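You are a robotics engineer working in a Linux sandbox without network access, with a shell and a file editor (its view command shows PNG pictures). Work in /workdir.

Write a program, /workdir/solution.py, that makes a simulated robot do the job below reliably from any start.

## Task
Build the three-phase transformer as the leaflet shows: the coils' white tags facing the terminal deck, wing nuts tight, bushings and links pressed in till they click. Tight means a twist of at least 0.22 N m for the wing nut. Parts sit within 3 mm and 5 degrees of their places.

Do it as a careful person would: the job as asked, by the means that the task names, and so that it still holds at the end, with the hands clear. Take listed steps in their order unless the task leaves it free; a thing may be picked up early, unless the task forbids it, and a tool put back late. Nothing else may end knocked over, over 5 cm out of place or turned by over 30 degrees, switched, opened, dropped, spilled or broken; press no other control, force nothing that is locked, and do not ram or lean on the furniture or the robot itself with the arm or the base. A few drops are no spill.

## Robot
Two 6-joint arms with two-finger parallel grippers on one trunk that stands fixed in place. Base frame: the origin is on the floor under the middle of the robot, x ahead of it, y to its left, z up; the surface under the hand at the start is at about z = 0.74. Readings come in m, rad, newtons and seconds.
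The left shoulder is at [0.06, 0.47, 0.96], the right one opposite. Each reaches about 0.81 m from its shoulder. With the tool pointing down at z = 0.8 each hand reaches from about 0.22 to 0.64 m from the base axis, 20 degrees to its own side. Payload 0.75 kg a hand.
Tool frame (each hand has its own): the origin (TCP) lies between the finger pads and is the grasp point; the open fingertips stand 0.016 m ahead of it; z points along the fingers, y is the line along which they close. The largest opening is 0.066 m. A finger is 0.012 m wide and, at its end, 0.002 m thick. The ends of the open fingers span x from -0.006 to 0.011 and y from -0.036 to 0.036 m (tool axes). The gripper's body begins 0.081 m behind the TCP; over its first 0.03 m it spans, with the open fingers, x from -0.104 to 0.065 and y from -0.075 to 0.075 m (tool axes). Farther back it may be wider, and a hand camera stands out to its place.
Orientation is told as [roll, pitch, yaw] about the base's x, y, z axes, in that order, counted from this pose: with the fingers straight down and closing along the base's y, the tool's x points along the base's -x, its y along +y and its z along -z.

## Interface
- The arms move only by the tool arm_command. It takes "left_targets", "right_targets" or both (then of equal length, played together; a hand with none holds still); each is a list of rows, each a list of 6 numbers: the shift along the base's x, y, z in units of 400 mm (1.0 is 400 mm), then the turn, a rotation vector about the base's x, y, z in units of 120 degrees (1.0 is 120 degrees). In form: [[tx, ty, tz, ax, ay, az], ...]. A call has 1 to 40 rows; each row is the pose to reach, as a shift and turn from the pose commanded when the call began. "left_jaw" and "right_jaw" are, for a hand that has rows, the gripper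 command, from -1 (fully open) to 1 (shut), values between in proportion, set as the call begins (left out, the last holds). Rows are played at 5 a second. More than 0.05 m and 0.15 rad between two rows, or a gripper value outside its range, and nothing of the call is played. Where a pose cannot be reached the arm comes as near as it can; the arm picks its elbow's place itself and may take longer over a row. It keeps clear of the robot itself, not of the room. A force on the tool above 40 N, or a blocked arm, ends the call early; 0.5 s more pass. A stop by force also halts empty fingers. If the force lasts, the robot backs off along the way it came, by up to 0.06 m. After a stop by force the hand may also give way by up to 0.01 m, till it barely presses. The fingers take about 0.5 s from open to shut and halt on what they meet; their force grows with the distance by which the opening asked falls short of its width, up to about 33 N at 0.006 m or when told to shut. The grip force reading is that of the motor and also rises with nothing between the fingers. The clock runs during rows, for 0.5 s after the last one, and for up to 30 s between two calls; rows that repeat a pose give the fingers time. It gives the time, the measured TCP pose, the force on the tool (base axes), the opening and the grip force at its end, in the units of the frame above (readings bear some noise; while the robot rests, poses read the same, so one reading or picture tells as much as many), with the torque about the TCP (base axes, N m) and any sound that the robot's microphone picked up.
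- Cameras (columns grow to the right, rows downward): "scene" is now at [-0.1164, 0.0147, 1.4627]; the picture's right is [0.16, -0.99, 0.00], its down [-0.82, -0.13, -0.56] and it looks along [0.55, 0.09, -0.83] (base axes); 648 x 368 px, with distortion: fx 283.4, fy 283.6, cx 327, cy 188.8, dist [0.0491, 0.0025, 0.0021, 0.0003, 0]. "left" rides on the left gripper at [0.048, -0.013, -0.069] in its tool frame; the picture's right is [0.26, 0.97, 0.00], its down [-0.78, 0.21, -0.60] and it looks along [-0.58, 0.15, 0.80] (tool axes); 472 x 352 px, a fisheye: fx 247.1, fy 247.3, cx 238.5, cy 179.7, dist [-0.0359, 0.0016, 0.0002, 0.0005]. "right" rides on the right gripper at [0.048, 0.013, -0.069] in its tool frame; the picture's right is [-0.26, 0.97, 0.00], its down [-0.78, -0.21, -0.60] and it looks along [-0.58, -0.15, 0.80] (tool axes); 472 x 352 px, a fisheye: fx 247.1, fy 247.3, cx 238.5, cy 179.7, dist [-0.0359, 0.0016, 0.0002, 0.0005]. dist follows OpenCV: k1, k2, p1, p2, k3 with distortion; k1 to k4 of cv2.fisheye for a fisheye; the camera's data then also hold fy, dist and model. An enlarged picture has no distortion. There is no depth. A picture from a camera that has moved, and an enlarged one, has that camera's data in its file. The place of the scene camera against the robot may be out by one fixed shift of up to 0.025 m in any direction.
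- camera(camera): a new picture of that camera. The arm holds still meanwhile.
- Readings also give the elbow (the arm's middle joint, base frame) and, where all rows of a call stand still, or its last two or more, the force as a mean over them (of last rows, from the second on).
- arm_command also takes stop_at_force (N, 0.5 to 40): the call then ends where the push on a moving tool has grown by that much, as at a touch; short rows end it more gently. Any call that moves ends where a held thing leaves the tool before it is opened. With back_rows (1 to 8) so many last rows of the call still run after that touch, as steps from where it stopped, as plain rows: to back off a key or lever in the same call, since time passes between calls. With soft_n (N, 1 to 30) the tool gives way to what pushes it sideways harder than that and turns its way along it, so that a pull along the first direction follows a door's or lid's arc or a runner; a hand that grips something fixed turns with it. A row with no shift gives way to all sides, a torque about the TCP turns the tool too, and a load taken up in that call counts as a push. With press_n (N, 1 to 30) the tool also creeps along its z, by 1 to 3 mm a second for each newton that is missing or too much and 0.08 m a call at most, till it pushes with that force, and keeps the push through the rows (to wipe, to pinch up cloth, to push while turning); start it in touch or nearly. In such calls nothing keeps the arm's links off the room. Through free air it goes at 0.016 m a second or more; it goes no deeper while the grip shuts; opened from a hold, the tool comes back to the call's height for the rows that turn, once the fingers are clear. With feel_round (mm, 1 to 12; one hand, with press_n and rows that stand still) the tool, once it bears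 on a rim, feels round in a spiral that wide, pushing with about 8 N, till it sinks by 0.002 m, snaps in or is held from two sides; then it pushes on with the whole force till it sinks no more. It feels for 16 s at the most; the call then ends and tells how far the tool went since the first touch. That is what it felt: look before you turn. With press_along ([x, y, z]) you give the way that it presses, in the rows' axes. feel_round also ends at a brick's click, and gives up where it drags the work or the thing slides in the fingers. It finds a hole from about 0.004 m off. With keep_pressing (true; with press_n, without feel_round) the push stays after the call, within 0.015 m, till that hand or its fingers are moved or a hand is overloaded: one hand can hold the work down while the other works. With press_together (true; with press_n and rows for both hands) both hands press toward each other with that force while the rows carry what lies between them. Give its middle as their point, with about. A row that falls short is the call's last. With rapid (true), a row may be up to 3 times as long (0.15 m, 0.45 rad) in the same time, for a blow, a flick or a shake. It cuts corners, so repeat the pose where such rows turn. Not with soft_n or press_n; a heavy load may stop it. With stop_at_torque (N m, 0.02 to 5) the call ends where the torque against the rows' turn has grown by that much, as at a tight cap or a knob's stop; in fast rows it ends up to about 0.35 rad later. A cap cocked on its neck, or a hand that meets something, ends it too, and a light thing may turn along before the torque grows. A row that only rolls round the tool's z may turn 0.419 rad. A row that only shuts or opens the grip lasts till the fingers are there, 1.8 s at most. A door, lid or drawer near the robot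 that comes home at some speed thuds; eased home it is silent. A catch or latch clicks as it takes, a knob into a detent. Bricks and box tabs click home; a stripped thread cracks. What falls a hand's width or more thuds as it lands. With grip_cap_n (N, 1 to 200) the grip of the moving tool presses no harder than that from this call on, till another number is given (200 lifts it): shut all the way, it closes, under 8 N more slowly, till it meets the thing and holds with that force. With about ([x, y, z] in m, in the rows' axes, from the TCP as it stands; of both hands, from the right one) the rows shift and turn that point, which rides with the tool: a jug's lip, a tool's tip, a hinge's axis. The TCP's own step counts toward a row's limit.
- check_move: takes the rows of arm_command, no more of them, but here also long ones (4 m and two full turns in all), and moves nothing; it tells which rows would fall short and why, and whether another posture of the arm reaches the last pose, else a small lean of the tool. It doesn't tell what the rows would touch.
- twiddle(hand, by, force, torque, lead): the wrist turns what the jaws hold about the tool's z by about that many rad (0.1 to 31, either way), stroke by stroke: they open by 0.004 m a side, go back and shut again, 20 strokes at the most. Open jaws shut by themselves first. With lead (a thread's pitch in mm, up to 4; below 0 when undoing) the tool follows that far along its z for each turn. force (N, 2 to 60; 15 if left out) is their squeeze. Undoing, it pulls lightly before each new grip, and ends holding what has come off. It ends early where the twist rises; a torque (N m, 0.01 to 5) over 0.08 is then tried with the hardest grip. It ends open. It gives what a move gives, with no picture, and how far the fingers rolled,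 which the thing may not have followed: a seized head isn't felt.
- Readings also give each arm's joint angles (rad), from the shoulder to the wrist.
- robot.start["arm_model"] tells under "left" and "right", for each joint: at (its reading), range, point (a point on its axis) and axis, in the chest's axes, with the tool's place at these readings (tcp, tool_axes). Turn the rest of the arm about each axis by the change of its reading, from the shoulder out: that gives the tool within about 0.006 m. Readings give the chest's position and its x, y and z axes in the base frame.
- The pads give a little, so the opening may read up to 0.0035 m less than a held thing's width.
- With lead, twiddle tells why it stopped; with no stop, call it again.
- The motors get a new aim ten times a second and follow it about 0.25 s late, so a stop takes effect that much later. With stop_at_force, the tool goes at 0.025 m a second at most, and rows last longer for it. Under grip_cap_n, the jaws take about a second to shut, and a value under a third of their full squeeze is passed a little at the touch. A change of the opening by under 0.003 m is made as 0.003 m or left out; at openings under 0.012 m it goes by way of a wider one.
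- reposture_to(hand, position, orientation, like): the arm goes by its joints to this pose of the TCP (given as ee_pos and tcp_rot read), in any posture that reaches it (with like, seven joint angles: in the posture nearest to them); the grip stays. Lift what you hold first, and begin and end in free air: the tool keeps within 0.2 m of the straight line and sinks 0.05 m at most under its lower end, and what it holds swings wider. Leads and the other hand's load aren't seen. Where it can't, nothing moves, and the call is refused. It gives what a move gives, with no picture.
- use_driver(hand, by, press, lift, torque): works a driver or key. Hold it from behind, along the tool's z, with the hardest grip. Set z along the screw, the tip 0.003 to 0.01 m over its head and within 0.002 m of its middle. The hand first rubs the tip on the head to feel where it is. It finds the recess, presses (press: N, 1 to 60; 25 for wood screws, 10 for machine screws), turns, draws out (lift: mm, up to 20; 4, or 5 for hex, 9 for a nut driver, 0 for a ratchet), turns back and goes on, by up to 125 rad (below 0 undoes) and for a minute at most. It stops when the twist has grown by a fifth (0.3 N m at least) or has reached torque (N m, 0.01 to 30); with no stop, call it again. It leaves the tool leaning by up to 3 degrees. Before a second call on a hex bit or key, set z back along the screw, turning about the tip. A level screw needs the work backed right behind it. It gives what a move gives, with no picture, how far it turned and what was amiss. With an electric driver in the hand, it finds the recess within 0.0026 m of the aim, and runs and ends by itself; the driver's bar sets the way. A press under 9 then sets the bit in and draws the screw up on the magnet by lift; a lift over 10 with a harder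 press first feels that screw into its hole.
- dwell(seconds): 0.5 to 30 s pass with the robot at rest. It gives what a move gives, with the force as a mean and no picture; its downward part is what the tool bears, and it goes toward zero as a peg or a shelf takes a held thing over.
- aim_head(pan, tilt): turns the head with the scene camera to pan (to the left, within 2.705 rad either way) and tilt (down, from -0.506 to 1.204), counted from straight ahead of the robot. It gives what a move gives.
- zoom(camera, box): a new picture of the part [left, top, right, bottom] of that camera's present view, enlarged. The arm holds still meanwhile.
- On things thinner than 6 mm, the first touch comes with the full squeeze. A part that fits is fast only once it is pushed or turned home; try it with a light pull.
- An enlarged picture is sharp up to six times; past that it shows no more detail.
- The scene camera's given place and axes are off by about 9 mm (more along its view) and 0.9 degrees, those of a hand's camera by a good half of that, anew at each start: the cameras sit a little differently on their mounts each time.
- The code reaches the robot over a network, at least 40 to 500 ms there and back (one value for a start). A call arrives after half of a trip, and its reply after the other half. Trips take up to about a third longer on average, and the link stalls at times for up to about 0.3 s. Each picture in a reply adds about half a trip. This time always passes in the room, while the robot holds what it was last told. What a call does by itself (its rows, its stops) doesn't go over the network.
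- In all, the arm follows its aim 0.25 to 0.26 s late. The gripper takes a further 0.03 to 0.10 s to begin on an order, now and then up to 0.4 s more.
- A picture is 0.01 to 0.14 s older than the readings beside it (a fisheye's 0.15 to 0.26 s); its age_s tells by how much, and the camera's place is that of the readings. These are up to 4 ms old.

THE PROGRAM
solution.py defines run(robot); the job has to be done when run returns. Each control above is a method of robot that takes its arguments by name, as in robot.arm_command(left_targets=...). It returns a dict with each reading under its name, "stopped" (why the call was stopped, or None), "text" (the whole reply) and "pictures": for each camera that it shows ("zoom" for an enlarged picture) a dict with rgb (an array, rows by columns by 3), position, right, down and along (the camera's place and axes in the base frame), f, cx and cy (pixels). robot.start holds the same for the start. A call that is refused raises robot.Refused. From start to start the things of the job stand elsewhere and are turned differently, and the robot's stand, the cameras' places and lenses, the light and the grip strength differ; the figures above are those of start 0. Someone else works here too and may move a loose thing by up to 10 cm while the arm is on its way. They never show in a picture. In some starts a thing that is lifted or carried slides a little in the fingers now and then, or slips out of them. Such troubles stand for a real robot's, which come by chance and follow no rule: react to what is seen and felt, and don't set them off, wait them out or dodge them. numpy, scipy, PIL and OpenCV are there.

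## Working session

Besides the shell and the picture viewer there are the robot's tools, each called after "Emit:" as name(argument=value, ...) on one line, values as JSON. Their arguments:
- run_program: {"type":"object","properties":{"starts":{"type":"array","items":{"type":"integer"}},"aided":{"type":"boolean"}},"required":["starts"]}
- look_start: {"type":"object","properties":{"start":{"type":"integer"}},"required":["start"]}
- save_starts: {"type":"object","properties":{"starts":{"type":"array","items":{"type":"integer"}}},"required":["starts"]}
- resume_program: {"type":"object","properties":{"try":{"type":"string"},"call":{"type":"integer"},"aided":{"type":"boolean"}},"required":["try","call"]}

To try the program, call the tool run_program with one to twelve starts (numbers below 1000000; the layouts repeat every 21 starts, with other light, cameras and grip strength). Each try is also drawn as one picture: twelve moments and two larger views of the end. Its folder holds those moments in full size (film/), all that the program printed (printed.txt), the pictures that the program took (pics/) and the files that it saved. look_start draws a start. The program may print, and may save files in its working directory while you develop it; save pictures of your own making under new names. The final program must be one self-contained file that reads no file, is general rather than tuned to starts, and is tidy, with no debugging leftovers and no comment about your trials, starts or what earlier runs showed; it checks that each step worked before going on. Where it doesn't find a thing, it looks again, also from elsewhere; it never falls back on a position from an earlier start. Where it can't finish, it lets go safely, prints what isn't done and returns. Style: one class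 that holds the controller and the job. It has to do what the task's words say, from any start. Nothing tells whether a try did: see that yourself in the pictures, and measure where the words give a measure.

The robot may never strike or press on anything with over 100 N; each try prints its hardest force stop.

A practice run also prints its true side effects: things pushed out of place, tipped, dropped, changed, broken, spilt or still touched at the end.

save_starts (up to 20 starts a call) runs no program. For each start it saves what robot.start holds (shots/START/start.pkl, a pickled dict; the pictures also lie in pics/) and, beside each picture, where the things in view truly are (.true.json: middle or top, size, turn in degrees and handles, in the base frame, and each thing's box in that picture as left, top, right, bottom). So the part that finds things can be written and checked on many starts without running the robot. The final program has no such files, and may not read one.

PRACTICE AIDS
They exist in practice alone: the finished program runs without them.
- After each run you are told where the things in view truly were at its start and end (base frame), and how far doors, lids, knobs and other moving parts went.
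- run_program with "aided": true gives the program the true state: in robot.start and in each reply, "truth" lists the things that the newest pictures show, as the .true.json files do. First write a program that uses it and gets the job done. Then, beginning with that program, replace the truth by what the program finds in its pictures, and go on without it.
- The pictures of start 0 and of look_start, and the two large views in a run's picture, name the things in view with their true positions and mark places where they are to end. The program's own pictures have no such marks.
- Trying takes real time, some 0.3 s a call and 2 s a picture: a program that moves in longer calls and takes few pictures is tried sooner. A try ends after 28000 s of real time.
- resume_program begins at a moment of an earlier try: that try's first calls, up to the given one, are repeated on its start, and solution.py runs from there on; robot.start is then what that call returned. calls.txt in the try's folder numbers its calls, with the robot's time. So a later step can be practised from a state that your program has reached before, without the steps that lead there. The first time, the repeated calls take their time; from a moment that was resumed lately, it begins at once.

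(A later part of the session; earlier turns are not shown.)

```bash
cd /workdir && cat tools/dev.py src/vision.py
```

```text
# ================================================================ DEV ONLY
import pickle, time, os
np.set_printoptions(suppress=True, linewidth=200, precision=2)


_refine = refine


def refine(views, body, *a, **k):
    r = _refine(views, body, *a, **k)
    for v in views:
        if hasattr(v, 'fits') and len(v.fits) < 12:
            v.fits.append(([n for n, b in SHAPES.items() if b is body] + ['base' if body is BASE else 'x'])[0:1] + [r.where, r.score, r.support])
    return r


class Dev(TransformerBuilder):
    def __init__(s, robot):
        s.out = open('say.txt', 'w'); s.n = 0; s.log = []; s.views = []; s.last = robot.start; s.t0 = time.time()
        super().__init__(robot)

    def call(s, name, **k):
        r = super().call(name, **k); s.n += 1
        if 'left_ee_pos' in r: s.last = r
        if 'truth' in r: s.truth = r['truth']
        extra = [l for l in r['text'].split('\n') if not l.startswith(('left', 'right', 'time', 'chest', 'head', 'stops so far')) and name not in ('zoom', 'camera')]
        if extra or r.get('stopped'): s.say('   robot:', name, extra, r.get('stopped') or '')
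        s.log.append(dict(n=s.n, name=name, args=k, motors=[a.motors for a in s.arms], reply={a: b for a, b in r.items() if a not in ('pictures', 'text', 'truth')}))
        return r

    def say(s, *a): print(f"[{s.n} v{len(s.views) - 1} {s.last['time']:.0f}s]", *a, flush=True, file=s.out)

    def glide(s, arm, goal, *a, **k):
        ok = super().glide(arm, goal, *a, **k); m = offset(s.tool(arm), goal, goal[:3, 3]) * 1000
        s.say('     glide', ok, 'err', m[:3].round(1), m[3:].round(), 'F', arm.force.round(), 'w', round(arm.opening * 1000, 1)); return ok

    def travel(s, *a, **k):
        ok = super().travel(*a, **k)
        if not ok: s.say('  travel failed')
        return ok

    def sight_part(s, arm, part, *a):
        r = super().sight_part(arm, part, *a); m = offset(r.where, part.where, middle_of(part))
        s.say('   part', part.kind, f'{r.score:.2f}/{r.count}', (m[:3] * 1000).round(1), np.degrees(m[3:]).round(1)); return r

    def sight_load(s, arm, *a):
        g = arm.grip; ok = super().sight_load(arm, *a); m = offset(arm.grip, g, apply(g, SHAPES[arm.held.kind].middle))
        s.say('   load', ok, [float(round(f[2], 2)) for f in s.views[-1]['fits']], (m[:3] * 1000).round(1), np.degrees(m[3:]).round(1)); return ok

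    def sight_seat(s, arm, place):
        b = super().sight_seat(arm, place); f = s.views[-1]['fits'][-1]; m = offset(f[1], s.base, apply(s.base @ place.where, (0, 0, place.mouth)))
        s.say('   seat', f'{f[2]:.2f}/{f[3]:.0f}', (m[:3] * 1000).round(1), np.degrees(m[3:]).round(1)); return b

    def push(s, arm, forces, *a, **k):
        t = s.tool(arm); w = super().push(arm, forces, *a, **k); m = offset(s.tool(arm), t, t[:3, 3]) * 1000
        s.say('     push', forces, 'moved', m[:3].round(1), m[3:].round(), 'F', arm.force.round()); return w

    def peek(s, point, r=0.06): return s.scene_view(np.asarray(point) + r * CUBE)

    def keep(s, view, camera):
        s.views.append(dict(n=s.n, camera=camera, rgb=cv2.imencode('.png', (np.clip(view.rgb, 0, 1) * 255).astype(np.uint8))[1], where=view.where, f=view.f, centre=view.centre,
                            base=s.base, tools=[s.tool(a) for a in s.arms], openings=[a.opening for a in s.arms], held=[(a.held.kind, a.grip) if a.held else None for a in s.arms],
                            parts=[dict(vars(p)) for p in s.parts]))
        view.fits = s.views[-1]['fits'] = []
        return view

    def scene_view(s, *a, **k): return s.keep(super().scene_view(*a, **k), 'scene')

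    def hand_view(s, arm, *a, **k): return s.keep(super().hand_view(arm, *a, **k), arm.hand)

    def checkpoint(s, label=''):
        state = {k: v for k, v in vars(s).items() if k not in ('robot', 'log', 'views', 'last', 'out', 'n')}
        pickle.dump(state, open(f'ckpt_{s.n}.pkl', 'wb')); s.say('checkpoint', label)

    def restore(s, path):
        vars(s).update(pickle.load(open('/workdir/runs/' + path, 'rb'))); s.t0 = time.time()
        if 'left_ee_pos' in s.robot.start: s.take_readings(s.robot.start)

    def finish(s):
        pickle.dump(s.log, open('log.pkl', 'wb')); pickle.dump(s.views, open('views.pkl', 'wb')); s.say('real', round(time.time() - s.t0))


def run(robot):
    job = Dev(robot)
    try:
        experiment(job)
    finally:
        job.finish()


def desc(T): return f'h{np.degrees(np.arctan2(T[1,2],T[0,2])):.0f}t{np.degrees(np.arccos(-T[2,2])):.0f}'+('F' if T[2,0]>0 else '')
# ---------------------------------------------------------------- matching shapes to pictures

TABLE_COLOUR = np.array([0.72, 0.88, 1.10])
# For each paint: its tint, how far that scatters, and the share of it that gloss may leave.
TINTS = {"grey": (-0.01, -0.09, 0.1, 0.3), "steel": (0.0, -0.04, 0.12, 0.3), "white": (0.02, 0.02, 0.1, 0.0),
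         "brown": (0.37, 0.3, 0.12, 0.55), "maroon": (0.63, 0.31, 0.15, 0.55), "blue": (-0.26, -0.57, 0.09, 0.8),
         "brass": (0.21, 0.5, 0.12, 0.55), "tan": (0.15, 0.33, 0.09, 0.6), "copper": (0.48, 0.5, 0.12, 0.55),
         "yellow": (0.2, 0.66, 0.12, 0.55), "green": (-0.64, 0.06, 0.14, 0.55), "red": (0.71, 0.31, 0.13, 0.55),
         "dark": (0.04, 0.02, 0.14, 0.55), "table": (-0.13, -0.25, 0.05, 0.75)}
TINT_TABLE = np.array([TINTS[p] for p in PAINTS], np.float32)


def tint(rgb):
    top = rgb.max(-1) + 0.04
    return np.stack([(rgb[..., 0] - rgb[..., 1]) / top, ((rgb[..., 0] + rgb[..., 1]) / 2 - rgb[..., 2]) / top], -1)


def likeness(tints, paint):
    """How well tints fit a paint, from 0 to 1."""
    wanted, spread = TINT_TABLE[paint, :2], TINT_TABLE[paint, 2]
    share = np.clip((tints * wanted).sum(-1) / ((wanted ** 2).sum(-1) + 1e-6), TINT_TABLE[paint, 3], 1.25)
    return np.exp(-0.5 * ((tints - share[..., None] * wanted) ** 2).sum(-1) / spread ** 2)


def camera_pose(picture):
    left, _, right = np.linalg.svd(np.array([picture["right"], picture["down"], picture["along"]]).T)
    return pose(picture["position"], left @ right)


def frame_box(lens, where, points):
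    """The box round these points in the whole picture of a camera with this lens and pose."""
    local = apply(inverse(where), points)
    local[:, 2] = np.maximum(local[:, 2], 0.2 * np.linalg.norm(local, axis=1))
    matrix = np.array([[lens["f"], 0, lens["cx"]], [0, lens["fy"], lens["cy"]], [0, 0, 1]])
    mapping = cv2.fisheye.projectPoints if lens["model"] == "fisheye" else cv2.projectPoints
    pixels = mapping(local[None], np.zeros(3), np.zeros(3), matrix, np.array(lens["dist"], float))[0].reshape(-1, 2)
    size = np.array(lens["rgb"].shape[1::-1])
    return np.r_[np.clip(pixels.min(0), 0, size - 40), np.clip(pixels.max(0), 40, size)]


def table_gains(rgb):
    """Colour gains that give the table its usual colour."""
    pixels = rgb.reshape(-1, 3) + 1.0
    red, green, blue = pixels.T
    table = pixels[(blue > red * 1.1) & (blue < red * 2.1) & (green > red * 1.02) & (green < blue)]
    if len(table) < 500:
        return np.ones(3)
    gains = TABLE_COLOUR / np.median(table / table.mean(1, keepdims=True), 0)
    return gains / gains.mean()


def make_view(picture, where, gains):
    rgb = (picture["rgb"] / 255.0 * gains).astype(np.float32)
    return SimpleNamespace(rgb=rgb, where=where, f=picture["f"], centre=np.array([picture["cx"], picture["cy"]]) - 0.5,
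                           size=np.array(rgb.shape[1::-1]), blurred={})


def smoothed(view, sigma):
    if sigma not in view.blurred:
        view.blurred[sigma] = cv2.GaussianBlur(view.rgb, (0, 0), sigma)
    return view.blurred[sigma]


def project(view, points):
    local = apply(inverse(view.where), points)
    depth = np.maximum(local[..., 2:], 1e-3)
    return local[..., :2] / depth * view.f + view.centre, depth[..., 0]


def sample(image, pixels):
    return cv2.remap(image, np.ascontiguousarray(pixels, np.float32), None, cv2.INTER_LINEAR,
                     borderMode=cv2.BORDER_REPLICATE)


def outline(view, body, where, others=(), most=500):
    """The body's edge points that this view shows, with their normals in the picture, pointing off the paint."""
    rows, eye = body.edges, apply(inverse(where), view.where[:3, 3])
    sight = unit(eye - rows[:, :3])
    first, second = (sight * rows[:, 6:9]).sum(1), (sight * rows[:, 9:12]).sum(1)
    crease = (rows[:, 17] > 0) & (np.minimum(first, second) > 0.08)
    index = np.nonzero(((first > 0) != (second > 0)) | crease)[0]
    points = apply(where, rows[index, :3])
    pixels, depth = project(view, points)
    inside = (depth > 0.015) & (pixels > 3).all(1) & (pixels < view.size - 4).all(1)
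    index, points = index[inside], points[inside]
    for blocker, place, grow in [(body, where, -0.0002)] + list(others):
        free = ~hidden(view.where[:3, 3], points, blocker, place, grow)
        index, points = index[free], points[free]
    if len(index) > most:
        index = index[np.linspace(0, len(index) - 1, most).astype(int)]
    rows, crease, front = rows[index], crease[index], first[index] > 0
    pixels, _ = project(view, apply(where, rows[:, :3]))
    along = unit(project(view, apply(where, rows[:, :3] + 1e-4 * rows[:, 3:6]))[0] - pixels)
    normals = np.column_stack([along[:, 1], -along[:, 0]])
    away = np.where(crease[:, None], -rows[:, 12:15], rows[:, 6:9] + rows[:, 9:12])
    normals *= np.sign(((project(view, apply(where, rows[:, :3] + 1e-4 * away))[0] - pixels) * normals).sum(1))[:, None]
    return SimpleNamespace(index=index, points=rows[:, :3], pixels=pixels, normals=normals, crease=crease,
                           paint=np.where(front, rows[:, 15], rows[:, 16]).astype(int))


def edge_strength(inner, outer, paint, crease):
    contrast = np.linalg.norm(inner - outer, axis=-1) / (inner.max(-1) + outer.max(-1) + 0.15)
    own = likeness(tint(inner), paint)
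    other = np.where(crease, 1, 1 - 0.6 * likeness(tint(outer), paint))
    return contrast / (contrast + 0.12) * (0.1 + 0.9 * own) * other


def find_edges(view, seen, reach):
    """For each outline point: how far along its normal the best edge lies, and how clear that is."""
    steps = np.arange(-reach - 3, reach + 4)
    along = np.column_stack([-seen.normals[:, 1], seen.normals[:, 0]])
    line = seen.pixels[:, None] + steps[:, None] * seen.normals[:, None]
    colours = sum(sample(smoothed(view, 0.7), line + k * along[:, None]) for k in (-1.0, 0.0, 1.0)) / 3
    slope = np.linalg.norm(colours[:, 2:] - colours[:, :-2], axis=2)[:, 1:-1]
    before, here, after = slope[:, :-2], slope[:, 1:-1], slope[:, 2:]
    strength = edge_strength(colours[:, 1:-5], colours[:, 5:-1], seen.paint[:, None], seen.crease[:, None])
    strength = strength * ((here >= before) & (here > after))
    shift = steps[3:-3] + 0.5 * (before - after) / np.minimum(before - 2 * here + after, -1e-6)
    best = np.argmax(strength * np.exp(-0.5 * (steps[3:-3] / (0.6 * reach)) ** 2), axis=1)
    row = np.arange(len(best))
    return np.where(strength[row, best] > 0, shift[row, best], reach), strength[row, best]


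def nudged(where, step, pivot):
    """The pose shifted by step[:3] and turned by step[3:] about the pivot."""
    rotation = turn(step[3:])
    return pose(pivot + step[:3] + rotation @ (where[:3, 3] - pivot), rotation @ where[:3, :3])


def offset(where, origin, pivot):
    """The step that nudges origin to where."""
    return np.r_[apply(where @ inverse(origin), pivot) - pivot, turn_of(where[:3, :3] @ origin[:3, :3].T)]


def belief(shift, angle, axes=np.eye(3)):
    """Information matrix of a pose known to so many mm and degrees along and about these axes."""
    weights = np.r_[np.broadcast_to(np.multiply(shift, MM), 3), np.broadcast_to(np.radians(angle), 3)] ** -2.0
    both = np.kron(np.eye(2), axes)
    return both @ np.diag(weights) @ both.T


def refine(views, body, start, expected, prior, others=(), reaches=(8, 6, 4, 3, 3)):
    """Fit the body's pose to the edges in the views; prior tells how firmly the expected pose is held."""
    where, pivot = start, apply(expected, body.middle)
    result = SimpleNamespace(where=start, score=0.0, count=0, support=0.0, information=prior)
    for reach in reaches:
        slopes, misses, strengths = [], [], []
        for view in views:
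            seen = outline(view, body, where, others)
            if len(seen.index) == 0:
                continue
            miss, strength = find_edges(view, seen, reach)
            points = apply(where, seen.points)
            depth = project(view, points)[1]
            across = np.column_stack([seen.normals * view.f, -(seen.normals * (seen.pixels - view.centre)).sum(1)])
            push = across @ view.where[:3, :3].T / depth[:, None]
            slopes.append(np.column_stack([push, np.cross(points - pivot, push)]))
            misses.append(miss)
            strengths.append(strength)
        if sum(map(len, misses)) < 8:
            return result
        slope, miss, strength = np.vstack(slopes), np.concatenate(misses), np.concatenate(strengths)
        strayed, step = offset(where, expected, pivot), np.zeros(6)
        for scale in (0.7 * reach, 0.4 * reach, 0.25 * reach):
            weight = np.minimum(strength / 0.4, 1) ** 2 / (1 + ((miss - slope @ step) / scale) ** 2) ** 2 * 0.5
            information = slope.T @ (slope * weight[:, None]) + prior
            step = np.linalg.solve(information, slope.T @ (weight * miss) - prior @ strayed)
        where = nudged(where, step, pivot)
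        agree = np.minimum(strength / 0.4, 1) * np.exp(-0.5 * ((miss - slope @ step) / 1.2) ** 2)
        result = SimpleNamespace(where=where, score=agree.mean(), count=len(agree), support=agree.sum(),
                                 information=information)
    return result


def slide(view, body, where, radius, others=(), cells=7):
    """Shift the body across the line of sight, by up to radius, to where its outline fits best."""
    seen = outline(view, body, where, others, most=150)
    if len(seen.index) < 8:
        return where, 0.0
    depth = np.median(project(view, apply(where, seen.points))[1])
    cell = max(1.0, round(radius * view.f / depth / cells))
    grid = np.array(list(product(np.arange(-cells, cells + 1) * cell, repeat=2)))
    image = smoothed(view, min(0.5 * cell + 0.3, 3.3))
    spots, side = seen.pixels[:, None] + grid, (0.6 * cell + 1) * seen.normals[:, None]
    strength = edge_strength(sample(image, spots - side), sample(image, spots + side), seen.paint[:, None],
                             seen.crease[:, None]).mean(0)
    best = np.argmax(strength * (1 - 0.05 * (grid ** 2).sum(1) / (cells * cell) ** 2))
    return pose(view.where[:3, :2] @ grid[best] * depth / view.f) @ where, strength[best]
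```

```bash
cd /workdir && cat src/finding.py src/shapes.py; cat tools/off.py tools/pl1.py tools/vw.py tools/ov.py tools/lg.py tools/mp.py tools/lib.py
```

```text
# ---------------------------------------------------------------- finding things on the table

CELL = 0.002
MAP_X, MAP_Y = np.arange(0.16, 0.9, CELL), np.arange(-0.76, 0.76, CELL)


def resting(kind, up, place, yaw):
    """The pose of a part that lies on the table with its direction up on top and its middle over the place."""
    body = SHAPES[kind]
    tipped = spin(0, np.arccos(up[2])) if abs(up[2]) > 0.99 else turn(unit(np.cross(up, Z)) * np.arccos(up[2]))
    rotation = spin(2, yaw) @ tipped
    return pose((*(place[:2] - (rotation @ body.middle)[:2]), TABLE - (body.corners @ up).min()), rotation)


def middle_of(part):
    return apply(part.where, SHAPES[part.kind].middle)


def covered(view, others):
    """A mask of what these things cover in the view."""
    mask = np.zeros(view.rgb.shape[:2], np.float32)
    for body, where, _ in others:
        for solid in body.solids:
            pixels, depth = project(view, apply(where, solid))
            if depth.min() > 0.01:
                cv2.fillConvexPoly(mask, cv2.convexHull(pixels.round().astype(np.int32)), 1.0)
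    return cv2.dilate(mask, np.ones((5, 5)))


def table_map(views, height, others):
    """The views' colours, seen from above at that height over the table, and which view shows each cell (or -1)."""
    cells = np.stack(np.meshgrid(MAP_X, MAP_Y, [TABLE + height], indexing="ij"), -1)[:, :, 0]
    colours, source, best = np.zeros(cells.shape, np.float32), np.full(cells.shape[:2], -1), np.zeros(cells.shape[:2])
    for i, view in enumerate(views):
        pixels, depth = project(view, cells)
        inside = np.minimum(pixels, view.size - 1 - pixels).min(-1) * depth / view.f * (depth > 0.03)
        better = (inside > best) & (sample(covered(view, others), pixels) == 0)
        colours[better], source[better] = sample(smoothed(view, 0.7), pixels)[better], i
        best[better] = inside[better]
    return colours, source


def bare_table(colours, source):
    return likeness(tint(colours), PAINTS.index("table")) * (source >= 0)


def table_top(views):
    """A mask of the map's cells that belong to the table."""
    bare = cv2.blur(bare_table(*table_map(views, 0.0, ())), (5, 5)) > 0.4
    _, labels = cv2.connectedComponents(cv2.erode(bare.astype(np.uint8), np.ones((5, 5))))
    middle = np.bincount(labels[(labels > 0) & (np.abs(MAP_Y) < 0.4)], minlength=2)
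    cells = np.argwhere(np.isin(labels, np.nonzero(middle > 0.1 * middle.max())[0]))
    return cv2.fillConvexPoly(np.zeros(bare.shape, np.uint8), cv2.convexHull(cells[:, ::-1].astype(np.int32)), 1)


def blots(views, kind, top, others):
    """Places on the table's top where the views show much of the kind's paint, each with the view that shows it."""
    body, paint = SHAPES[kind], KIT[kind].paint
    colours, source = table_map(views, np.ptp(body.corners @ KIT[kind].ups[0]) * 0.6, others)
    alike, bare, light = likeness(tint(colours), paint) * (source >= 0) * top, bare_table(colours, source), colours.max(-1)
    shade = light / (cv2.blur(bare * light, (61, 61)) / (cv2.blur(bare, (61, 61)) + 1e-4) + 1e-4)
    alike *= {"white": np.clip((shade - 0.8) * 3, 0, 1), "grey": np.clip((1.1 - shade) * 5, 0, 1)}.get(PAINTS[paint], 1)
    spread = np.sort(np.ptp(body.corners, axis=0))[1] / CELL
    near, wide = (cv2.GaussianBlur(alike, (0, 0), share * spread) for share in (0.35, 1.2))
    strength = near - 0.7 * wide
    rows, columns = np.nonzero((strength >= cv2.dilate(strength, np.ones((15, 15)))) & (strength > 0.04))
    source = cv2.dilate(source.astype(np.int16), np.ones((21, 21))) * (source < 0) + source * (source >= 0)
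    return [(np.array([MAP_X[rows[i]], MAP_Y[columns[i]]]), views[source[rows[i], columns[i]]])
            for i in np.argsort(-strength[rows, columns])]


def tag_turn(view, body, where, others):
    """The turn about a coil's axis that brings its tag to where the view shows white, and how clearly it does."""
    angles = np.arange(180) * np.pi / 90
    profile = np.array([(r, 0, 56.3) for r in (24, 25.5, 27)] + [(29.4, 0, z) for z in (50, 45, 40, 18, 14)]) * MM
    points, normals = (np.einsum("aij,pj->api", where[:3, :3] @ spin(2, angles), rows).reshape(-1, 3)
                       for rows in (profile, np.array([Z] * 3 + [X] * 5)))
    points += where[:3, 3]
    pixels, facing = project(view, points)[0], (unit(view.where[:3, 3] - points) * normals).sum(1)
    seen = ((pixels > 1) & (pixels < view.size - 2)).all(1) & (facing > 0.15)
    for blocker, place, grow in [(body, where, -0.0012)] + list(others):
        seen &= ~hidden(view.where[:3, 3], points, blocker, place, grow)
    colours = sample(smoothed(view, 0.7), pixels.reshape(180, -1, 2))
    white, seen = likeness(tint(colours), PAINTS.index("white")), seen.reshape(180, -1) * 1.0

    def around(values, half):
        return sum(np.roll(values, shift, 0) for shift in range(-half, half + 1))

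    on, count = around(white * seen, 7), around(seen, 7)
    beside, rest = around(white * seen, 16) - on, around(seen, 16) - count
    gain = ((on - count * beside / np.maximum(rest, 1)) * (rest > 3)).sum(1) / np.sqrt(15 * count.sum(1) + 200)
    return wrap(angles[np.argmax(gain)]), gain.max()


def fit_part(view, kind, start, expected, prior, others, reaches):
    """Fit a part to a view; a turned part is not let spin, except that a coil follows its tag."""
    body, axis = SHAPES[kind], np.r_[0, 0, 0, expected[:3, 2]]
    firm = prior + np.outer(axis, axis) * 1e5 * (kind in TURNED)
    fit = refine([view], body, start, expected, firm, others, reaches)
    if kind in COILS:
        angle, fit.tag = tag_turn(view, body, fit.where, others)
        if fit.tag > 0.3:
            spun = pose(rotation=spin(2, angle))
            other = refine([view], body, fit.where @ spun, expected @ spun, prior + np.outer(axis, axis) * 1e3, others,
                           reaches[-4:])
            other.tag = fit.tag
            fit = other if other.score > fit.score - 0.04 else fit
    fit.kind = kind
    return fit


def match(view, kind, place, ups, others, radius):
    """The best fit to the view of a part of this kind that lies within radius of the place."""
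    body, eye, tries = SHAPES[kind], view.where[:3, 3], []
    for up in ups:
        copies = 1 if abs(up[2]) < 0.99 else 24 if kind in TURNED else 2
        for yaw in np.arange(0, 2 * np.pi / copies - 0.01, np.pi / 12 if body.reach < 0.055 else np.pi / 24):
            where = resting(kind, up, place, yaw)
            slid, strength = slide(view, body, where, radius, others)
            ray, middle = apply(slid, body.middle) - eye, apply(where, body.middle)
            tries.append((strength, pose(eye + ray * (middle - eye)[2] / ray[2] - middle) @ where))
    fits = []
    for _, where in sorted(tries, key=lambda entry: -entry[0])[:4]:
        fit = fit_part(view, kind, where, where, belief((15, 15, 3), (2, 2, 20)), others, (7, 5, 4, 3, 3))
        whole = len(outline(view, body, fit.where).index)
        fit.merit = fit.support / (0.7 * fit.count + 0.3 * whole + 5)
        fits.append(fit)
    return max(fits, key=lambda fit: fit.merit)


def overlap(kind, where, things):
    """How deep a part at this pose would lie within these things."""
    points = apply(where, SHAPES[kind].corners * 0.9 + SHAPES[kind].middle * 0.1)
    return -clearance(points, np.zeros(len(points)), things, 0.001)


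def seek(views, kind, count, top, others, ups):
    """Up to count parts of this kind that the views show beside the other things."""
    fits, radius = [], max(0.012, 0.5 * SHAPES[kind].reach)
    for place, view in blots(views, kind, top, others)[:count + 5]:
        fits.append(match(view, kind, place, ups, others, radius))
        if fits[-1].merit > 0.3 and radius > 0.02:
            fits.append(match(view, kind, middle_of(fits[-1]), ups, others, 0.012))
    found = []
    for fit in sorted(fits, key=lambda fit: -fit.merit):
        taken = list(others) + [(SHAPES[kind], part.where) for part in found]
        apart = all(np.linalg.norm(middle_of(fit) - middle_of(part)) > 0.015 for part in found)
        if fit.merit > 0.42 and len(found) < count and apart and overlap(kind, fit.where, taken) < 0.004:
            found.append(fit)
    return found
# ---------------------------------------------------------------- shapes
# A shape holds convex solids (for sight lines and clearances) and points along its edges,
# each with the two faces that meet there (for matching pictures). Sizes are given in mm.

MM = 0.001
PAINTS = ["grey", "steel", "white", "brown", "maroon", "blue", "brass", "tan", "copper", "yellow", "green", "red",
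          "dark", "table"]


def edge_rows(a, b, normals, into, paints, sharp, step):
    """Rows of point, tangent, two normals, the way into the first face, two paints and sharpness."""
    a, b = np.atleast_2d(a), np.atleast_2d(b)
    count = max(1, int(round(np.linalg.norm(b[0] - a[0]) / step)))
    rest = np.column_stack([unit(b - a), np.atleast_2d(normals[0]), np.atleast_2d(normals[1]), np.atleast_2d(into),
                            np.tile([PAINTS.index(paints[0]), PAINTS.index(paints[1]), sharp], (len(a), 1))])
    return np.vstack([np.column_stack([(a + (b - a) * (i + 0.5) / count) * MM, rest]) for i in range(count)])


def hull(corners, paint, step=3.0, sharp=False, seen=True):
    corners = np.asarray(corners, float)
    outer = ConvexHull(corners)
    rows = [np.zeros((0, 18))]
    for i, (face, beside) in enumerate(zip(outer.simplices, outer.neighbors) if seen else ()):
        for k, j in enumerate(beside):
            first, second = outer.equations[i, :3], outer.equations[j, :3]
            if j > i and first @ second < 0.9995:
                a, b = corners[np.delete(face, k)]
                into = np.cross(first, unit(b - a))
                into *= np.sign(into @ (corners[face[k]] - a))
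                rows.append(edge_rows(a, b, (first, second), into, (paint, paint), sharp and first @ second < 0.5, step))
    return SimpleNamespace(edges=np.vstack(rows), solids=[corners[outer.vertices] * MM])


def box(xs, ys, zs, paint, bevel=0.0, **options):
    low, high = np.array([xs, ys, zs], float).T
    signs = np.array(list(product((-1, 1), repeat=3)))
    corners = [(low + high) / 2 + signs * ((high - low) / 2 - bevel * (1 - axis)) for axis in np.eye(3)]
    return hull(np.unique(np.vstack(corners), axis=0), paint, **options)


def lathe(profile, at=(0, 0), step=3.0, solids=(), creases=()):
    """A turned shape. The profile lists (radius, height, paint of the face that follows), outside going up.

    Solids are (bore, [(radius, height), ...]) for each convex stretch.
    """
    sides = 48 if max(p[0] for p in profile) > 8 else 24
    angle = np.arange(sides) * 2 * np.pi / sides
    half = np.pi / sides
    centre = np.array([*at, 0.0])

    def around(radial, axial, phase):
        return np.column_stack([radial * np.cos(angle + phase), radial * np.sin(angle + phase), np.full(sides, axial)])

    rz = np.array([p[:2] for p in profile], float)
    ways = unit(np.diff(rz, axis=0))
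    rows = []
    for i, (dr, dz) in enumerate(ways):
        paint = profile[i][2]
        if abs(dz) > 0.2:
            rows.append(edge_rows(around(*rz[i], 0) + centre, around(*rz[i + 1], 0) + centre,
                                  (around(dz, -dr, half), around(dz, -dr, -half)), around(1, 0, np.pi / 2),
                                  (paint, paint), False, step))
        if i:
            (pr, pz), before = ways[i - 1], profile[i - 1][2]
            marked = before != paint or i in creases
            if marked or pr * dz - pz * dr > 0.01:
                ring, along = around(*rz[i], half) + centre, around(0.01, 0, half + np.pi / 2)
                every = max(1, int(step / (2 * half * rz[i, 0])))
                rows.append(edge_rows(ring - along, ring + along, (around(dz, -dr, half), around(pz, -pr, half)),
                                      around(dr, dz, half), (paint, before), marked, step)[::every])
    blocks = []
    for bore, outline in solids:
        rings = np.array([around(r, z, 0)[::sides // 12] + centre for r, z in outline])
        if bore:
            inner = np.array([around(bore * 1.04, z, 0)[::sides // 12] + centre for z in (outline[0][1], outline[-1][1])])
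            both = np.concatenate([rings, inner])
            blocks += [both[:, [k - 1, k]].reshape(-1, 3) * MM for k in range(12)]
        else:
            blocks.append(rings.reshape(-1, 3) * MM)
    return SimpleNamespace(edges=np.vstack(rows), solids=blocks)


def rod(radius, zs, paint, at=(0, 0), bevel=0.0, step=3.0):
    top = [(radius, zs[1] - bevel), (radius - bevel, zs[1])] if bevel else [(radius, zs[1])]
    outline = [(radius, zs[0])] + top
    return lathe([(r, z, paint) for r, z in [(0, zs[0])] + outline + [(0, zs[1])]], at, step, [(0, outline)])


def shape(*pieces):
    solids = [s for p in pieces for s in p.solids]
    planes = [np.unique(ConvexHull(s).equations.round(7), axis=0) for s in solids]
    most = max(map(len, planes))
    middles = np.array([(s.min(0) + s.max(0)) / 2 for s in solids])
    corners = np.vstack(solids)
    return SimpleNamespace(
        edges=np.vstack([p.edges for p in pieces]), solids=solids, corners=corners, middles=middles,
        planes=np.array([np.vstack([p] + [p[:1]] * (most - len(p))) for p in planes]),
        radii=np.array([np.linalg.norm(s - m, axis=1).max() for s, m in zip(solids, middles)]),
        halves=np.array([np.ptp(s, axis=0) / 2 for s in solids]),
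        middle=(corners.min(0) + corners.max(0)) / 2, reach=np.linalg.norm(np.ptp(corners, axis=0)) / 2)


def hidden(eye, points, body, where, grow):
    """Which points lie behind the body, grown by that much, as seen from the eye."""
    back = inverse(where)
    eye, points = apply(back, eye), apply(back, points)
    rays = points - eye
    length = np.linalg.norm(rays, axis=1)
    to_middle = body.middles - eye
    ahead = np.clip(rays @ to_middle.T / length[:, None], 0, length[:, None])
    off = (to_middle ** 2).sum(1) - 2 * ahead * (rays @ to_middle.T) / length[:, None] + ahead ** 2
    ray, solid = np.nonzero(off < (body.radii + max(grow, 0)) ** 2)
    planes = body.planes[solid]
    height = planes[:, :, :3] @ eye + planes[:, :, 3] - grow
    rate = np.einsum("nkc,nc->nk", planes[:, :, :3], rays[ray])
    cross = -height / np.where(np.abs(rate) < 1e-12, 1e-12, rate)
    enter = np.where(rate < -1e-12, cross, 0).max(1, initial=0)
    leave = np.where(rate >= -1e-12, cross, 1).min(1, initial=1)
    result = np.zeros(len(points), bool)
    result[ray[(enter < leave) & (enter < 1 - (0.0006 + 3 * max(grow, 0)) / length[ray])]] = True
    return result


def skin(solids, spacing):
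    """Points about that far apart all over the solids' faces."""
    points = []
    for solid in solids:
        for corners in solid[ConvexHull(solid).simplices]:
            count = int(np.linalg.norm(corners - np.roll(corners, 1, 0), axis=1).max() / spacing * 2) + 1
            shares = np.array([(i, j, count - i - j) for i in range(count + 1) for j in range(count + 1 - i)])
            points.append(shares @ corners / count)
    points = np.vstack(list(solids) + points)
    first = np.unique(np.floor(points / spacing).astype(int), axis=0, return_index=True)[1]
    return points[np.union1d(first, np.arange(sum(map(len, solids))))]


def clearance(points, margins, things, limit=0.012):
    """The least room, up to limit, between points with their margins and these placed shapes."""
    least, low, high = limit, points.min(0), points.max(0)
    for body, where, *_ in things:
        middle, span = apply(where, body.middle), body.reach + limit + margins.max()
        if np.linalg.norm(middle - np.clip(middle, low, high)) > span:
            continue
        close = ((points - middle) ** 2).sum(1) < span ** 2
        local, spare = apply(inverse(where), points[close]), margins[close]
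        boxed = np.abs(local[:, None] - body.middles) - body.halves < (limit + spare)[:, None, None]
        point, solid = np.nonzero(boxed.all(2))
        planes = body.planes[solid]
        gaps = (np.einsum("nkc,nc->nk", planes[:, :, :3], local[point]) + planes[:, :, 3]).max(1) - spare[point]
        least = gaps.min(initial=least)
    return least
"""offline planner harness: s=offline(k) gives a builder with the surveyed layout k"""
import os,sys,subprocess,pickle,time
src=''
for f in 'head kin shapes vision models consts grips finding control survey planning handling mounting job'.split():
    if os.path.exists(f'/workdir/src/{f}.py'): src+=open(f'/workdir/src/{f}.py').read()+'\n\n'
open('/tmp/offsrc.py','w').write(src); exec(compile(src,'/tmp/offsrc.py','exec'))
from sm import mont
np.set_printoptions(suppress=True,linewidth=170,precision=3)
def offline(k):
    st=pickle.load(open(f'/workdir/shots/{k}/start.pkl','rb')); s=TransformerBuilder(SimpleNamespace(start=st))
    s.base,P,s.top=pickle.load(open(f'/workdir/v/lay{k}.pkl','rb')); s.fixtures=[PLATFORM,(LEAFLET,s.base)]
    s.parts=[SimpleNamespace(kind=p.kind,where=resting(p.kind,KIT[p.kind].ups[0],middle_of(p),np.arctan2(p.where[1,0],p.where[0,0])),seat=None) for p in P]
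    return s
def desc(T): return f'h{np.degrees(np.arctan2(T[1,2],T[0,2])):.0f}t{np.degrees(np.arccos(-T[2,2])):.0f}'+('F' if T[2,0]>0 else '')
"""dry run of the whole plan on the offline layouts"""
from off import *
for k in map(int,sys.argv[1:]):
    s=offline(k); t0=time.time(); out=[]
    for p in [p for p in s.loose() if p.kind!='rest' and s.hemmed_in(p)]:
        m=s.plan_shift(p); out.append(f'EARLY {p.kind}:'+(f'{m.part.kind}{m.cost:.1f}' if m else 'none'))
        if m: m.part.where=m.end
    for place in s.seats:
        o=place.kind[:3]
        for i in range(6):
            m=s.next_move(place)
            if m is None:
                p=(s.loose(place.kind) or [None])[0]
                if p: gs=s.seat_stations(p,place); ok=s.cheapest(p,[(g,g) for g in gs]); o+=f':NONE(seat {ok and ok.arm.hand[0]+desc(ok.put)} {middle_of(p)[:2]})'; p.where=s.base@place.where; p.seat=place
                break
            if m.rough: o+=f'[R {m.part.kind[:3]} {m.cost:.1f} {desc(m.take)} r{np.degrees(np.arcsin(m.take[2,1])):.0f} w{m.width*1000:.0f}]'
            elif not m.release: o+='v'
            if m.release:
                o+=f'{m.cost-RELAY_COST:.0f}'+(f'd{m.release.gap*1000:.0f}' if m.release.gap else '')+(f'({desc(m.put)} L{m.release.lean} b{solve_arm(m.arm.hand,m.put)[2]-ELBOW_SET:.2f})' if place.kind=='yoke' else ''); m.part.where=s.base@place.where; m.part.seat=place; break
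            m.part.where=m.end
        out.append(o)
    print(k,' '.join(out),f't{time.time()-t0:.0f}',flush=True)
"""vw.py run first last [cols] [scale] [raw]: montage of logged views with the best fit drawn in"""
from lib import *
V=pickle.load(open(f'../runs/{sys.argv[1]}/views.pkl','rb')); ims=[]; labs=[]
idx=[i for part in sys.argv[2].split(',') for i in (range(int(part.split('-')[0]),int(part.split('-')[-1])+1))]
cols=int(sys.argv[3]) if len(sys.argv)>3 else 4; sc=float(sys.argv[4]) if len(sys.argv)>4 else 0.7
for i in idx:
    if i>=len(V): break
    r=V[i]; rgb=cv2.imdecode(r['rgb'],1); v=SimpleNamespace(rgb=(rgb/255).astype(np.float32),where=r['where'],f=r['f'],centre=r['centre'],size=np.array(rgb.shape[1::-1]),blurred={})
    items=[]; lab=f"{i} {r['camera'][0]}"
    if r['fits'] and len(sys.argv)<=5:
        f=max(r['fits'],key=lambda f:f[2]); oth=[(fingers_shape(round(o/MM)),t,0.001) for o,t in zip(r['openings'],r['tools'])]
        items=[(BASE if f[0]=='base' else SHAPES[f[0]],f[1],oth)]; lab+=f' {f[0]} {f[2]:.2f}'
    im=overlay(v,items,1)
    if im.shape[1]>472: im=im[:,88:560]
    ims.append(im); labs.append(lab)
mont(ims,cols,'../v/t0.png',labs,sc)
"""ov.py run idx,.. : believed fingers/parts/base drawn into logged views"""
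from lib import *
V=pickle.load(open(f'../runs/{sys.argv[1]}/views.pkl','rb')); ims=[]; labs=[]
idx=[i for part in sys.argv[2].split(',') for i in (range(int(part.split('-')[0]),int(part.split('-')[-1])+1))]
cols=int(sys.argv[3]) if len(sys.argv)>3 else 2; sc=float(sys.argv[4]) if len(sys.argv)>4 else 1
for i in idx:
    r=V[i]; rgb=cv2.imdecode(r['rgb'],1); v=SimpleNamespace(rgb=(rgb/255).astype(np.float32),where=r['where'],f=r['f'],centre=r['centre'],size=np.array(rgb.shape[1::-1]),blurred={})
    items=[(BASE,r['base'])]+[(fingers_shape(round(o/MM)),t) for o,t in zip(r['openings'],r['tools'])]+[(SHAPES[h[0]],t@h[1]) for h,t in zip(r['held'],r['tools']) if h]
    items+=[(SHAPES[p['kind']],p['where']) for p in r['parts']]
    ims.append(overlay(v,items,1)); labs.append(str(i))
mont(ims,cols,'../v/t0.png',labs,sc)
"""lg.py run first last hand: joint readings, forces per call"""
from lib import *
L=pickle.load(open(f'../runs/{sys.argv[1]}/log.pkl','rb')); h=sys.argv[4] if len(sys.argv)>4 else 'right'
for e in L[int(sys.argv[2])-1:int(sys.argv[3])]:
    r=e['reply']
    if h+'_ee_pos' not in r: print(e['n'],e['name']); continue
    rows=e['args'].get(h+'_targets'); 
    print(e['n'],e['name'][:4],f"{r['time']:.0f}",np.array(r[h+'_ee_pos'])*1000,'q',np.delete(r[h+'_joint angles'],2),'F',np.round(r[h+'_ft_force']),'T',r[h+'_torque'],'rows',rows and len(rows),rows and (np.array(rows[-1])*ROW_UNITS*1000).round(0))
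"""top-down maps of the surveyed layouts"""
from off import *
ims=[]
for k in map(int,sys.argv[1:]):
    s=offline(k); im=np.full((420,800,3),255,np.uint8); px=lambda p: np.column_stack([(0.75-p[:,1])*533,(0.88-p[:,0])*533]).astype(np.int32)
    m=np.argwhere(s.top>0); cv2.fillConvexPoly(im,cv2.convexHull(px(np.column_stack([MAP_X[m[:,0]],MAP_Y[m[:,1]]]))),(225,235,245))
    for h in SIDE:
        c=px(SHOULDER[h][None])[0]
        for r,col in ((0.58,(0,200,0)),(0.68,(255,150,0)),(0.76,(255,0,0))): cv2.circle(im,tuple(map(int,c)),int(r*533),col,1)
    cols=dict(ring=(200,170,120),inner=(200,100,30),yellow=(230,210,0),green=(0,160,60),red=(220,0,0),yoke=(60,60,60),nut=(200,160,0),bushing=(150,150,150),link=(0,60,220),rest=(160,120,80))
    for body,where,c in [(LEAFLET,s.base,(200,200,200)),(BASE,s.base,None)]+[(SHAPES[p.kind],p.where,cols[p.kind]) for p in s.parts]:
        for so in body.solids:
            hl=cv2.convexHull(px(apply(where,so)))
            cv2.polylines(im,[hl],True,(0,0,0),1) if c is None else cv2.fillConvexPoly(im,hl,c)
    ims.append(im[:380,20:780])
mont(ims,2,'../v/t0.png',sys.argv[1:],0.85)
import os,json,pickle,sys,time
_W='/workdir/'
for _f in os.environ.get('PIECES','head kin shapes vision models consts grips finding').split():
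    if os.path.exists(_W+f'src/{_f}.py'): exec(compile(open(_W+f'src/{_f}.py').read(),_f,'exec'))
from sm import mont
np.set_printoptions(suppress=True,linewidth=170,precision=3)
def campose(p):
    u,_,v=np.linalg.svd(np.array([p['right'],p['down'],p['along']]).T); return pose(p['position'],u@v)
def toolpose(st,h): return pose(st[h+'_ee_pos'],Rotation.from_euler('xyz',st[h+'_tcp_rot']).as_matrix()@DOWN)
def loadpic(f):
    p=json.load(open(f+'.json')); p['rgb']=cv2.imread(f+'.png')[:,:,::-1].copy(); return p
def autogain(rgb):
    a=rgb.reshape(-1,3).astype(float)+1; m=(a[:,2]>a[:,0]*1.1)&(a[:,2]<a[:,0]*2.1)&(a[:,1]>a[:,0]*1.02)&(a[:,1]<a[:,2])
    c=np.median(a[m]/a[m].mean(1,keepdims=True),0); g=TABLE_COLOUR/c; return g/g.mean()
def overlay(view,items,sc=2,crop=None):
    im=cv2.resize((np.clip(view.rgb,0,1)*255).astype(np.uint8),None,fx=sc,fy=sc,interpolation=cv2.INTER_CUBIC)
    allp=[]
    for it in items:
        body,where=it[:2]; s=outline(view,body,where,it[2] if len(it)>2 else (),most=3000)
        if not len(s.index): continue
        miss,st=find_edges(view,s,3); allp.append(s.pixels)
        for u,m,k in zip(s.pixels,miss,st):
            c=(0,255,0) if abs(m)<1 and k>0.2 else (255,0,255)
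            cv2.circle(im,tuple(int(x) for x in np.round(((u+0.5)*sc-0.5)*16)),12,c,-1,cv2.LINE_AA,4)
    if crop and allp:
        c=((np.vstack(allp).min(0)+np.vstack(allp).max(0))/2*sc).astype(int); c=np.clip(c,crop//2,np.array(im.shape[1::-1])-crop//2)
        im=im[c[1]-crop//2:c[1]+crop//2,c[0]-crop//2:c[0]+crop//2]
    return im
```

View /workdir/start0/pics/000_scene.png

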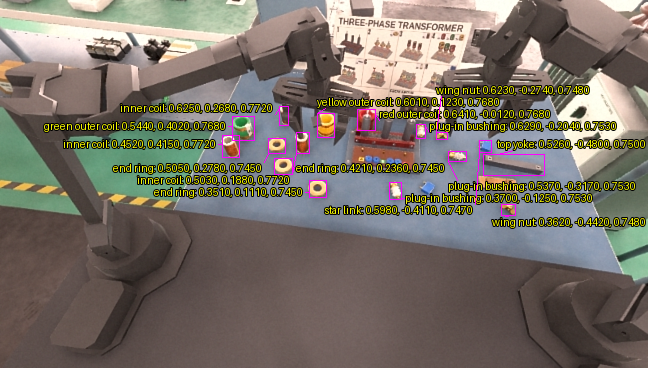

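```bash
cd /workdir/tools && python mp.py 0 1 2 3 4 5 6 7 8 9 2>&1 | tail -3; ls ../runs | tail -30; cat ../runs/019*/say.txt | cut -c1-200 | head -40
```

```text
005_start0
006_start0
006_start6
007_start0
008_start0
008_start1
008_start2
008_start3
008_start4
008_start5
008_start6
008_start7
008_start8
008_start9
009_start0
009_start6
010_start5
010_start7
011_start5
012_start0
012_start1
012_start5
013_start0
014_start0
015_start0
016_start0
017_start0
018_start5
019_start5
020_start5
[3 v-1 197s] low  r 496 z 856.2 q [ 346. 1997.] G 4.31 tau [2.4 1.4] Fz -4.9
[4 v-1 199s] rise r 504 z 899.7 q [ 266. 1958.] G 4.03 tau [4.1 3. ] Fz -8.4
[5 v-1 202s] wait r 503 z 900.4 q [ 264. 1956.] G 4.02 tau [4.2 2.9] Fz -8.5
[7 v-1 206s] low  r 555 z 856.2 q [ 492. 1737.] G 5.11 tau [2.9 2. ] Fz -5.0
[8 v-1 208s] rise r 565 z 900.4 q [ 433. 1676.] G 4.95 tau [4.7 2.7] Fz -8.5
[9 v-1 211s] wait r 566 z 902.1 q [ 431. 1674.] G 4.95 tau [4.4 2.4] Fz -8.0
[11 v-1 214s] low  r 597 z 856.3 q [ 606. 1524.] G 5.69 tau [2.1 1.4] Fz -3.4
[12 v-1 216s] rise r 604 z 899.7 q [ 546. 1480.] G 5.52 tau [5.1 3.1] Fz -8.7
[13 v-1 219s] wait r 604 z 901.7 q [ 544. 1476.] G 5.52 tau [5.2 3.1] Fz -8.9
[15 v-1 222s] low  r 617 z 856.0 q [ 664. 1415.] G 5.96 tau [2.1 1.3] Fz -3.3
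[16 v-1 224s] rise r 620 z 867.5 q [ 664. 1360.] G 5.99 tau [8.  2.2] Fz -14.8
[17 v-1 227s] wait r 621 z 869.8 q [ 661. 1358.] G 5.98 tau [7.9 2. ] Fz -14.7
[19 v-1 230s] low  r 637 z 856.8 q [ 728. 1293.] G 6.23 tau [2.2 1.6] Fz -3.2
[20 v-1 233s] rise r 641 z 870.6 q [ 728. 1233.] G 6.26 tau [7.9 2.8] Fz -13.6
[21 v-1 236s] wait r 642 z 872.6 q [ 726. 1230.] G 6.26 tau [7.4 2.2] Fz -13.1
[23 v-1 239s] low  r 650 z 857.0 q [ 774. 1199.] G 6.41 tau [2.3 1.5] Fz -3.4
[24 v-1 241s] rise r 657 z 875.7 q [ 774. 1132.] G 6.45 tau [7.  2.3] Fz -11.9
[25 v-1 244s] wait r 658 z 877.5 q [ 773. 1131.] G 6.45 tau [6.9 2. ] Fz -11.9
[27 v-1 248s] low  r 666 z 854.1 q [ 833. 1099.] G 6.62 tau [2.8 2. ] Fz -4.0
[28 v-1 250s] rise r 671 z 876.4 q [ 834. 1014.] G 6.66 tau [7.  2.1] Fz -11.8
[29 v-1 253s] wait r 672 z 878.5 q [ 831. 1012.] G 6.66 tau [6.6 1.7] Fz -11.4
[31 v-1 256s] low  r 683 z 852.9 q [908. 958.] G 6.87 tau [2.6 1.9] Fz -3.4
[32 v-1 259s] rise r 685 z 871.6 q [908. 883.] G 6.89 tau [7.1 1.8] Fz -12.3
[33 v-1 262s] wait r 685 z 873.5 q [907. 881.] G 6.89 tau [7.5 2. ] Fz -12.8
[33 v-1 262s] real 70
```

View /workdir/v/t0.png

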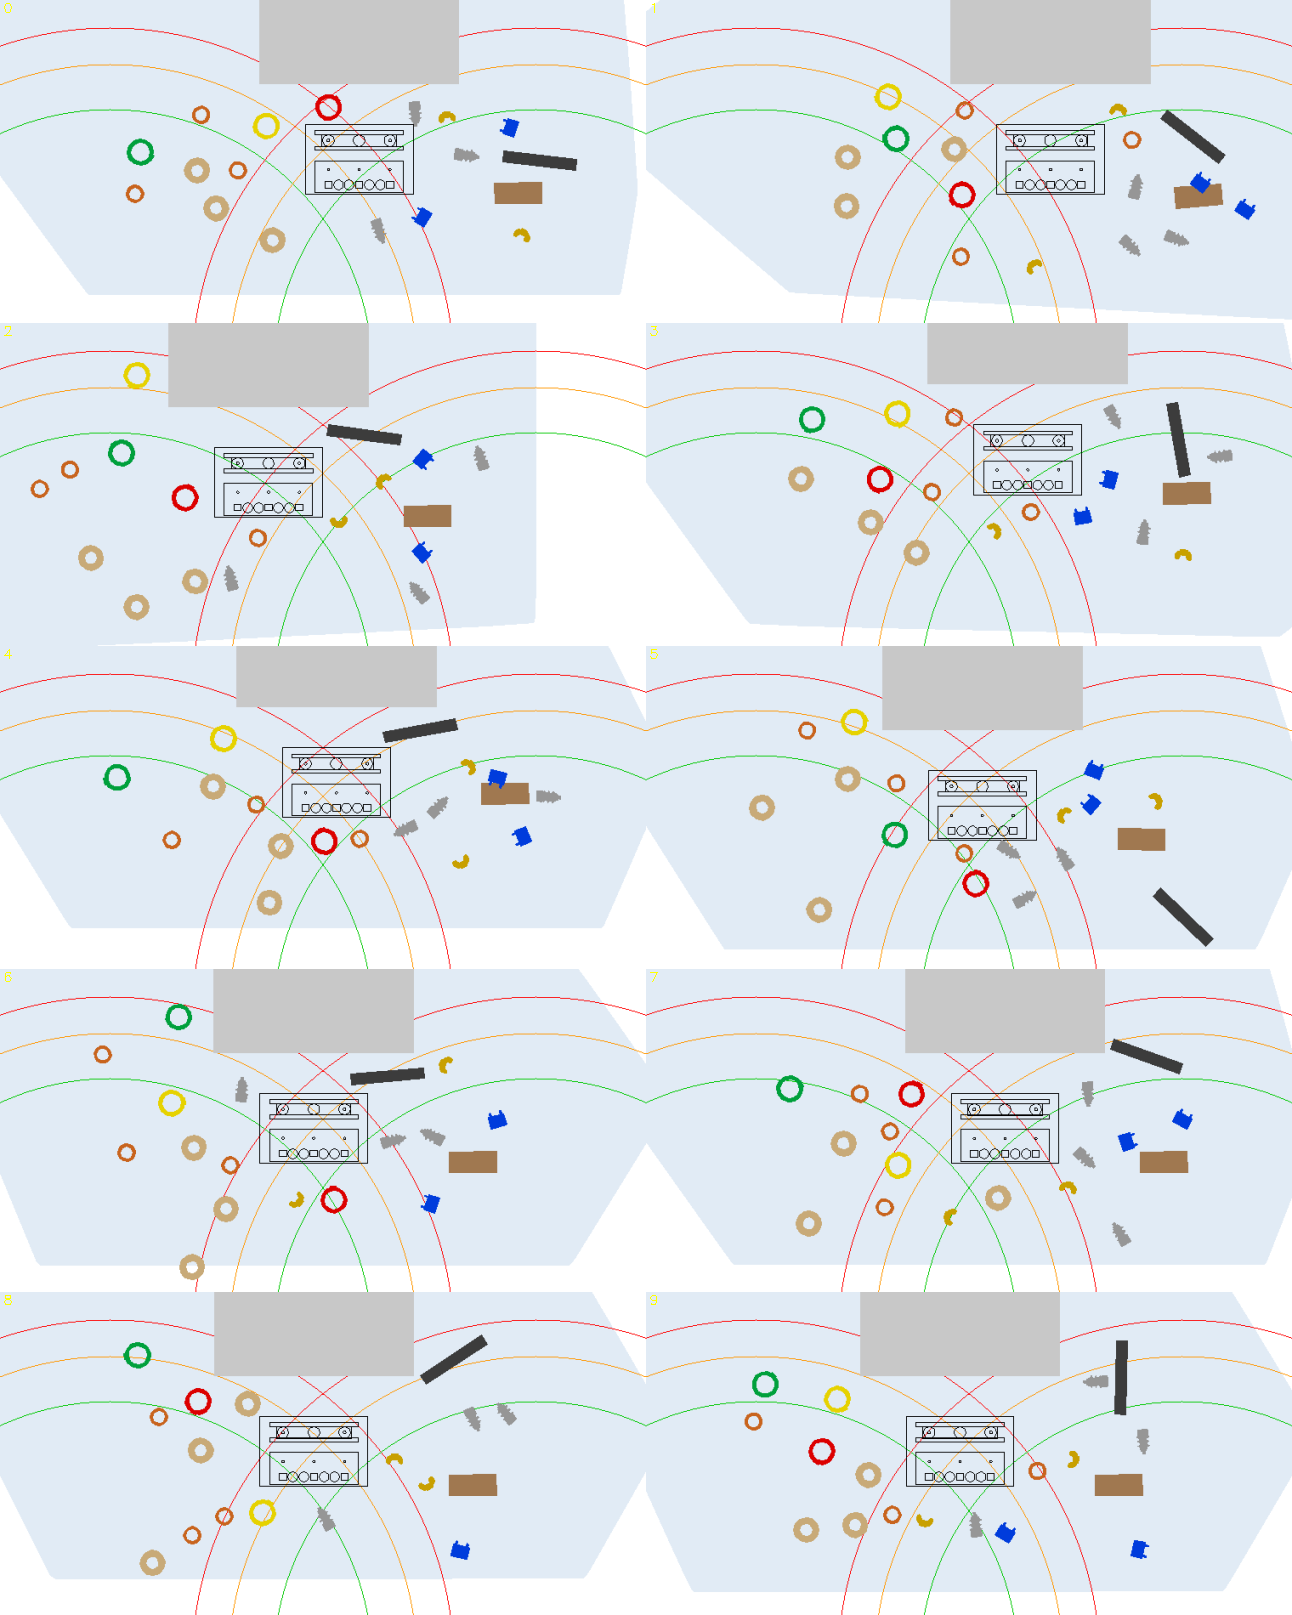

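```bash
cd /workdir && cat exp/e8.py; cat runs/020*/say.txt | cut -c1-200 | head; cat runs/019_start5/calls.txt | tail -40 | head -12 | cut -c1-160; grep -n "MOVE\|load" runs/012_start5/say.txt | cut -c1-160 | head -5
```

```text
def experiment(s):
    s.restore('016_start0/ckpt_28.pkl')
    place=seats_in_order()[11]; a=s.arms[1]; home=s.base@place.where; piv=home[:3,3]+[0,-0.001,-0.001]
    T,q=sweep(s,a,piv,35,step=4); J=a.hand+'_jaw'; q=list(q); last=-14; total=0
    for i in range(3):
        r=s.follow(a,[q[0]]*5,touching=True,rest=0,grip_cap_n=200,**{J:1.0}); s.checkpoint()
        for k in range(1,len(q)):
            r=s.follow(a,[q[k]],touching=True,rest=2)
            m=offset(s.tool(a),T[k],piv)*1000
            s.call('camera',camera='scene'); t=[t for t in s.truth if 'nut' in t['name'] and t['centre'][2]>0.8][0]; d=(last-t['yaw']+20)%360-20; last=t['yaw']; total+=d
            s.say(i,k,d,total,t['foot_top_z'][0],r[0],'w',round(a.opening*1000,1),'g',s.last[a.hand+'_gripper_force'],'err',m[:3].round(1),m[5].round(),'F',a.force.round(),'T',a.torque)
            if 'crack' in r[1] or m[5]>250: return
        r=s.follow(a,[s.joints(a)]*3+q[::-2]+q[:1],rest=0,**{J:1-0.048/0.033}); s.checkpoint()
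[1 v-1 189s]    robot: arm_command ['stopped in row 15 (right hand): the force on the tool passed its limit at 40 N (the readings are from after the stop); the commanded pose is now the measured one']
[1 v-1 189s] real 4
75 177.8 s arm_command
76 178.1 s zoom
77 180.1 s arm_command
78 180.4 s zoom
79 182.3 s arm_command
80 183.7 s arm_command
81 185.7 s arm_command
82 193.4 s arm_command
83 195.4 s arm_command
84 197.2 s arm_command
85 199.2 s arm_command
86 202.0 s dwell
5:[59 v25 121s] MOVE yoke right relay 5.8 [ 0.28 -0.47  0.75] h-133t15F h-60t15F [ 0.32 -0.28  0.74] plan 0s
11:[68 v28 158s]    load True [0.81, 0.81] [-0.7  0.1 -0.5] [-0.1 -0.  -0.1]
16:[73 v28 168s] MOVE yoke right direct 3.2 [ 0.32 -0.28  0.75] h-60t55 h91t55 [ 0.57 -0.03  0.85] plan 0s
22:[82 v31 186s]    load True [0.66, 0.68] [-1.4 -1.6 -0.9] [ 0.1 -0.7  0.3]
24:[86 v32 198s]    load True [0.69, 0.77] [5.4 3.5 3.8] [-2.7  3.8  0.4]
```

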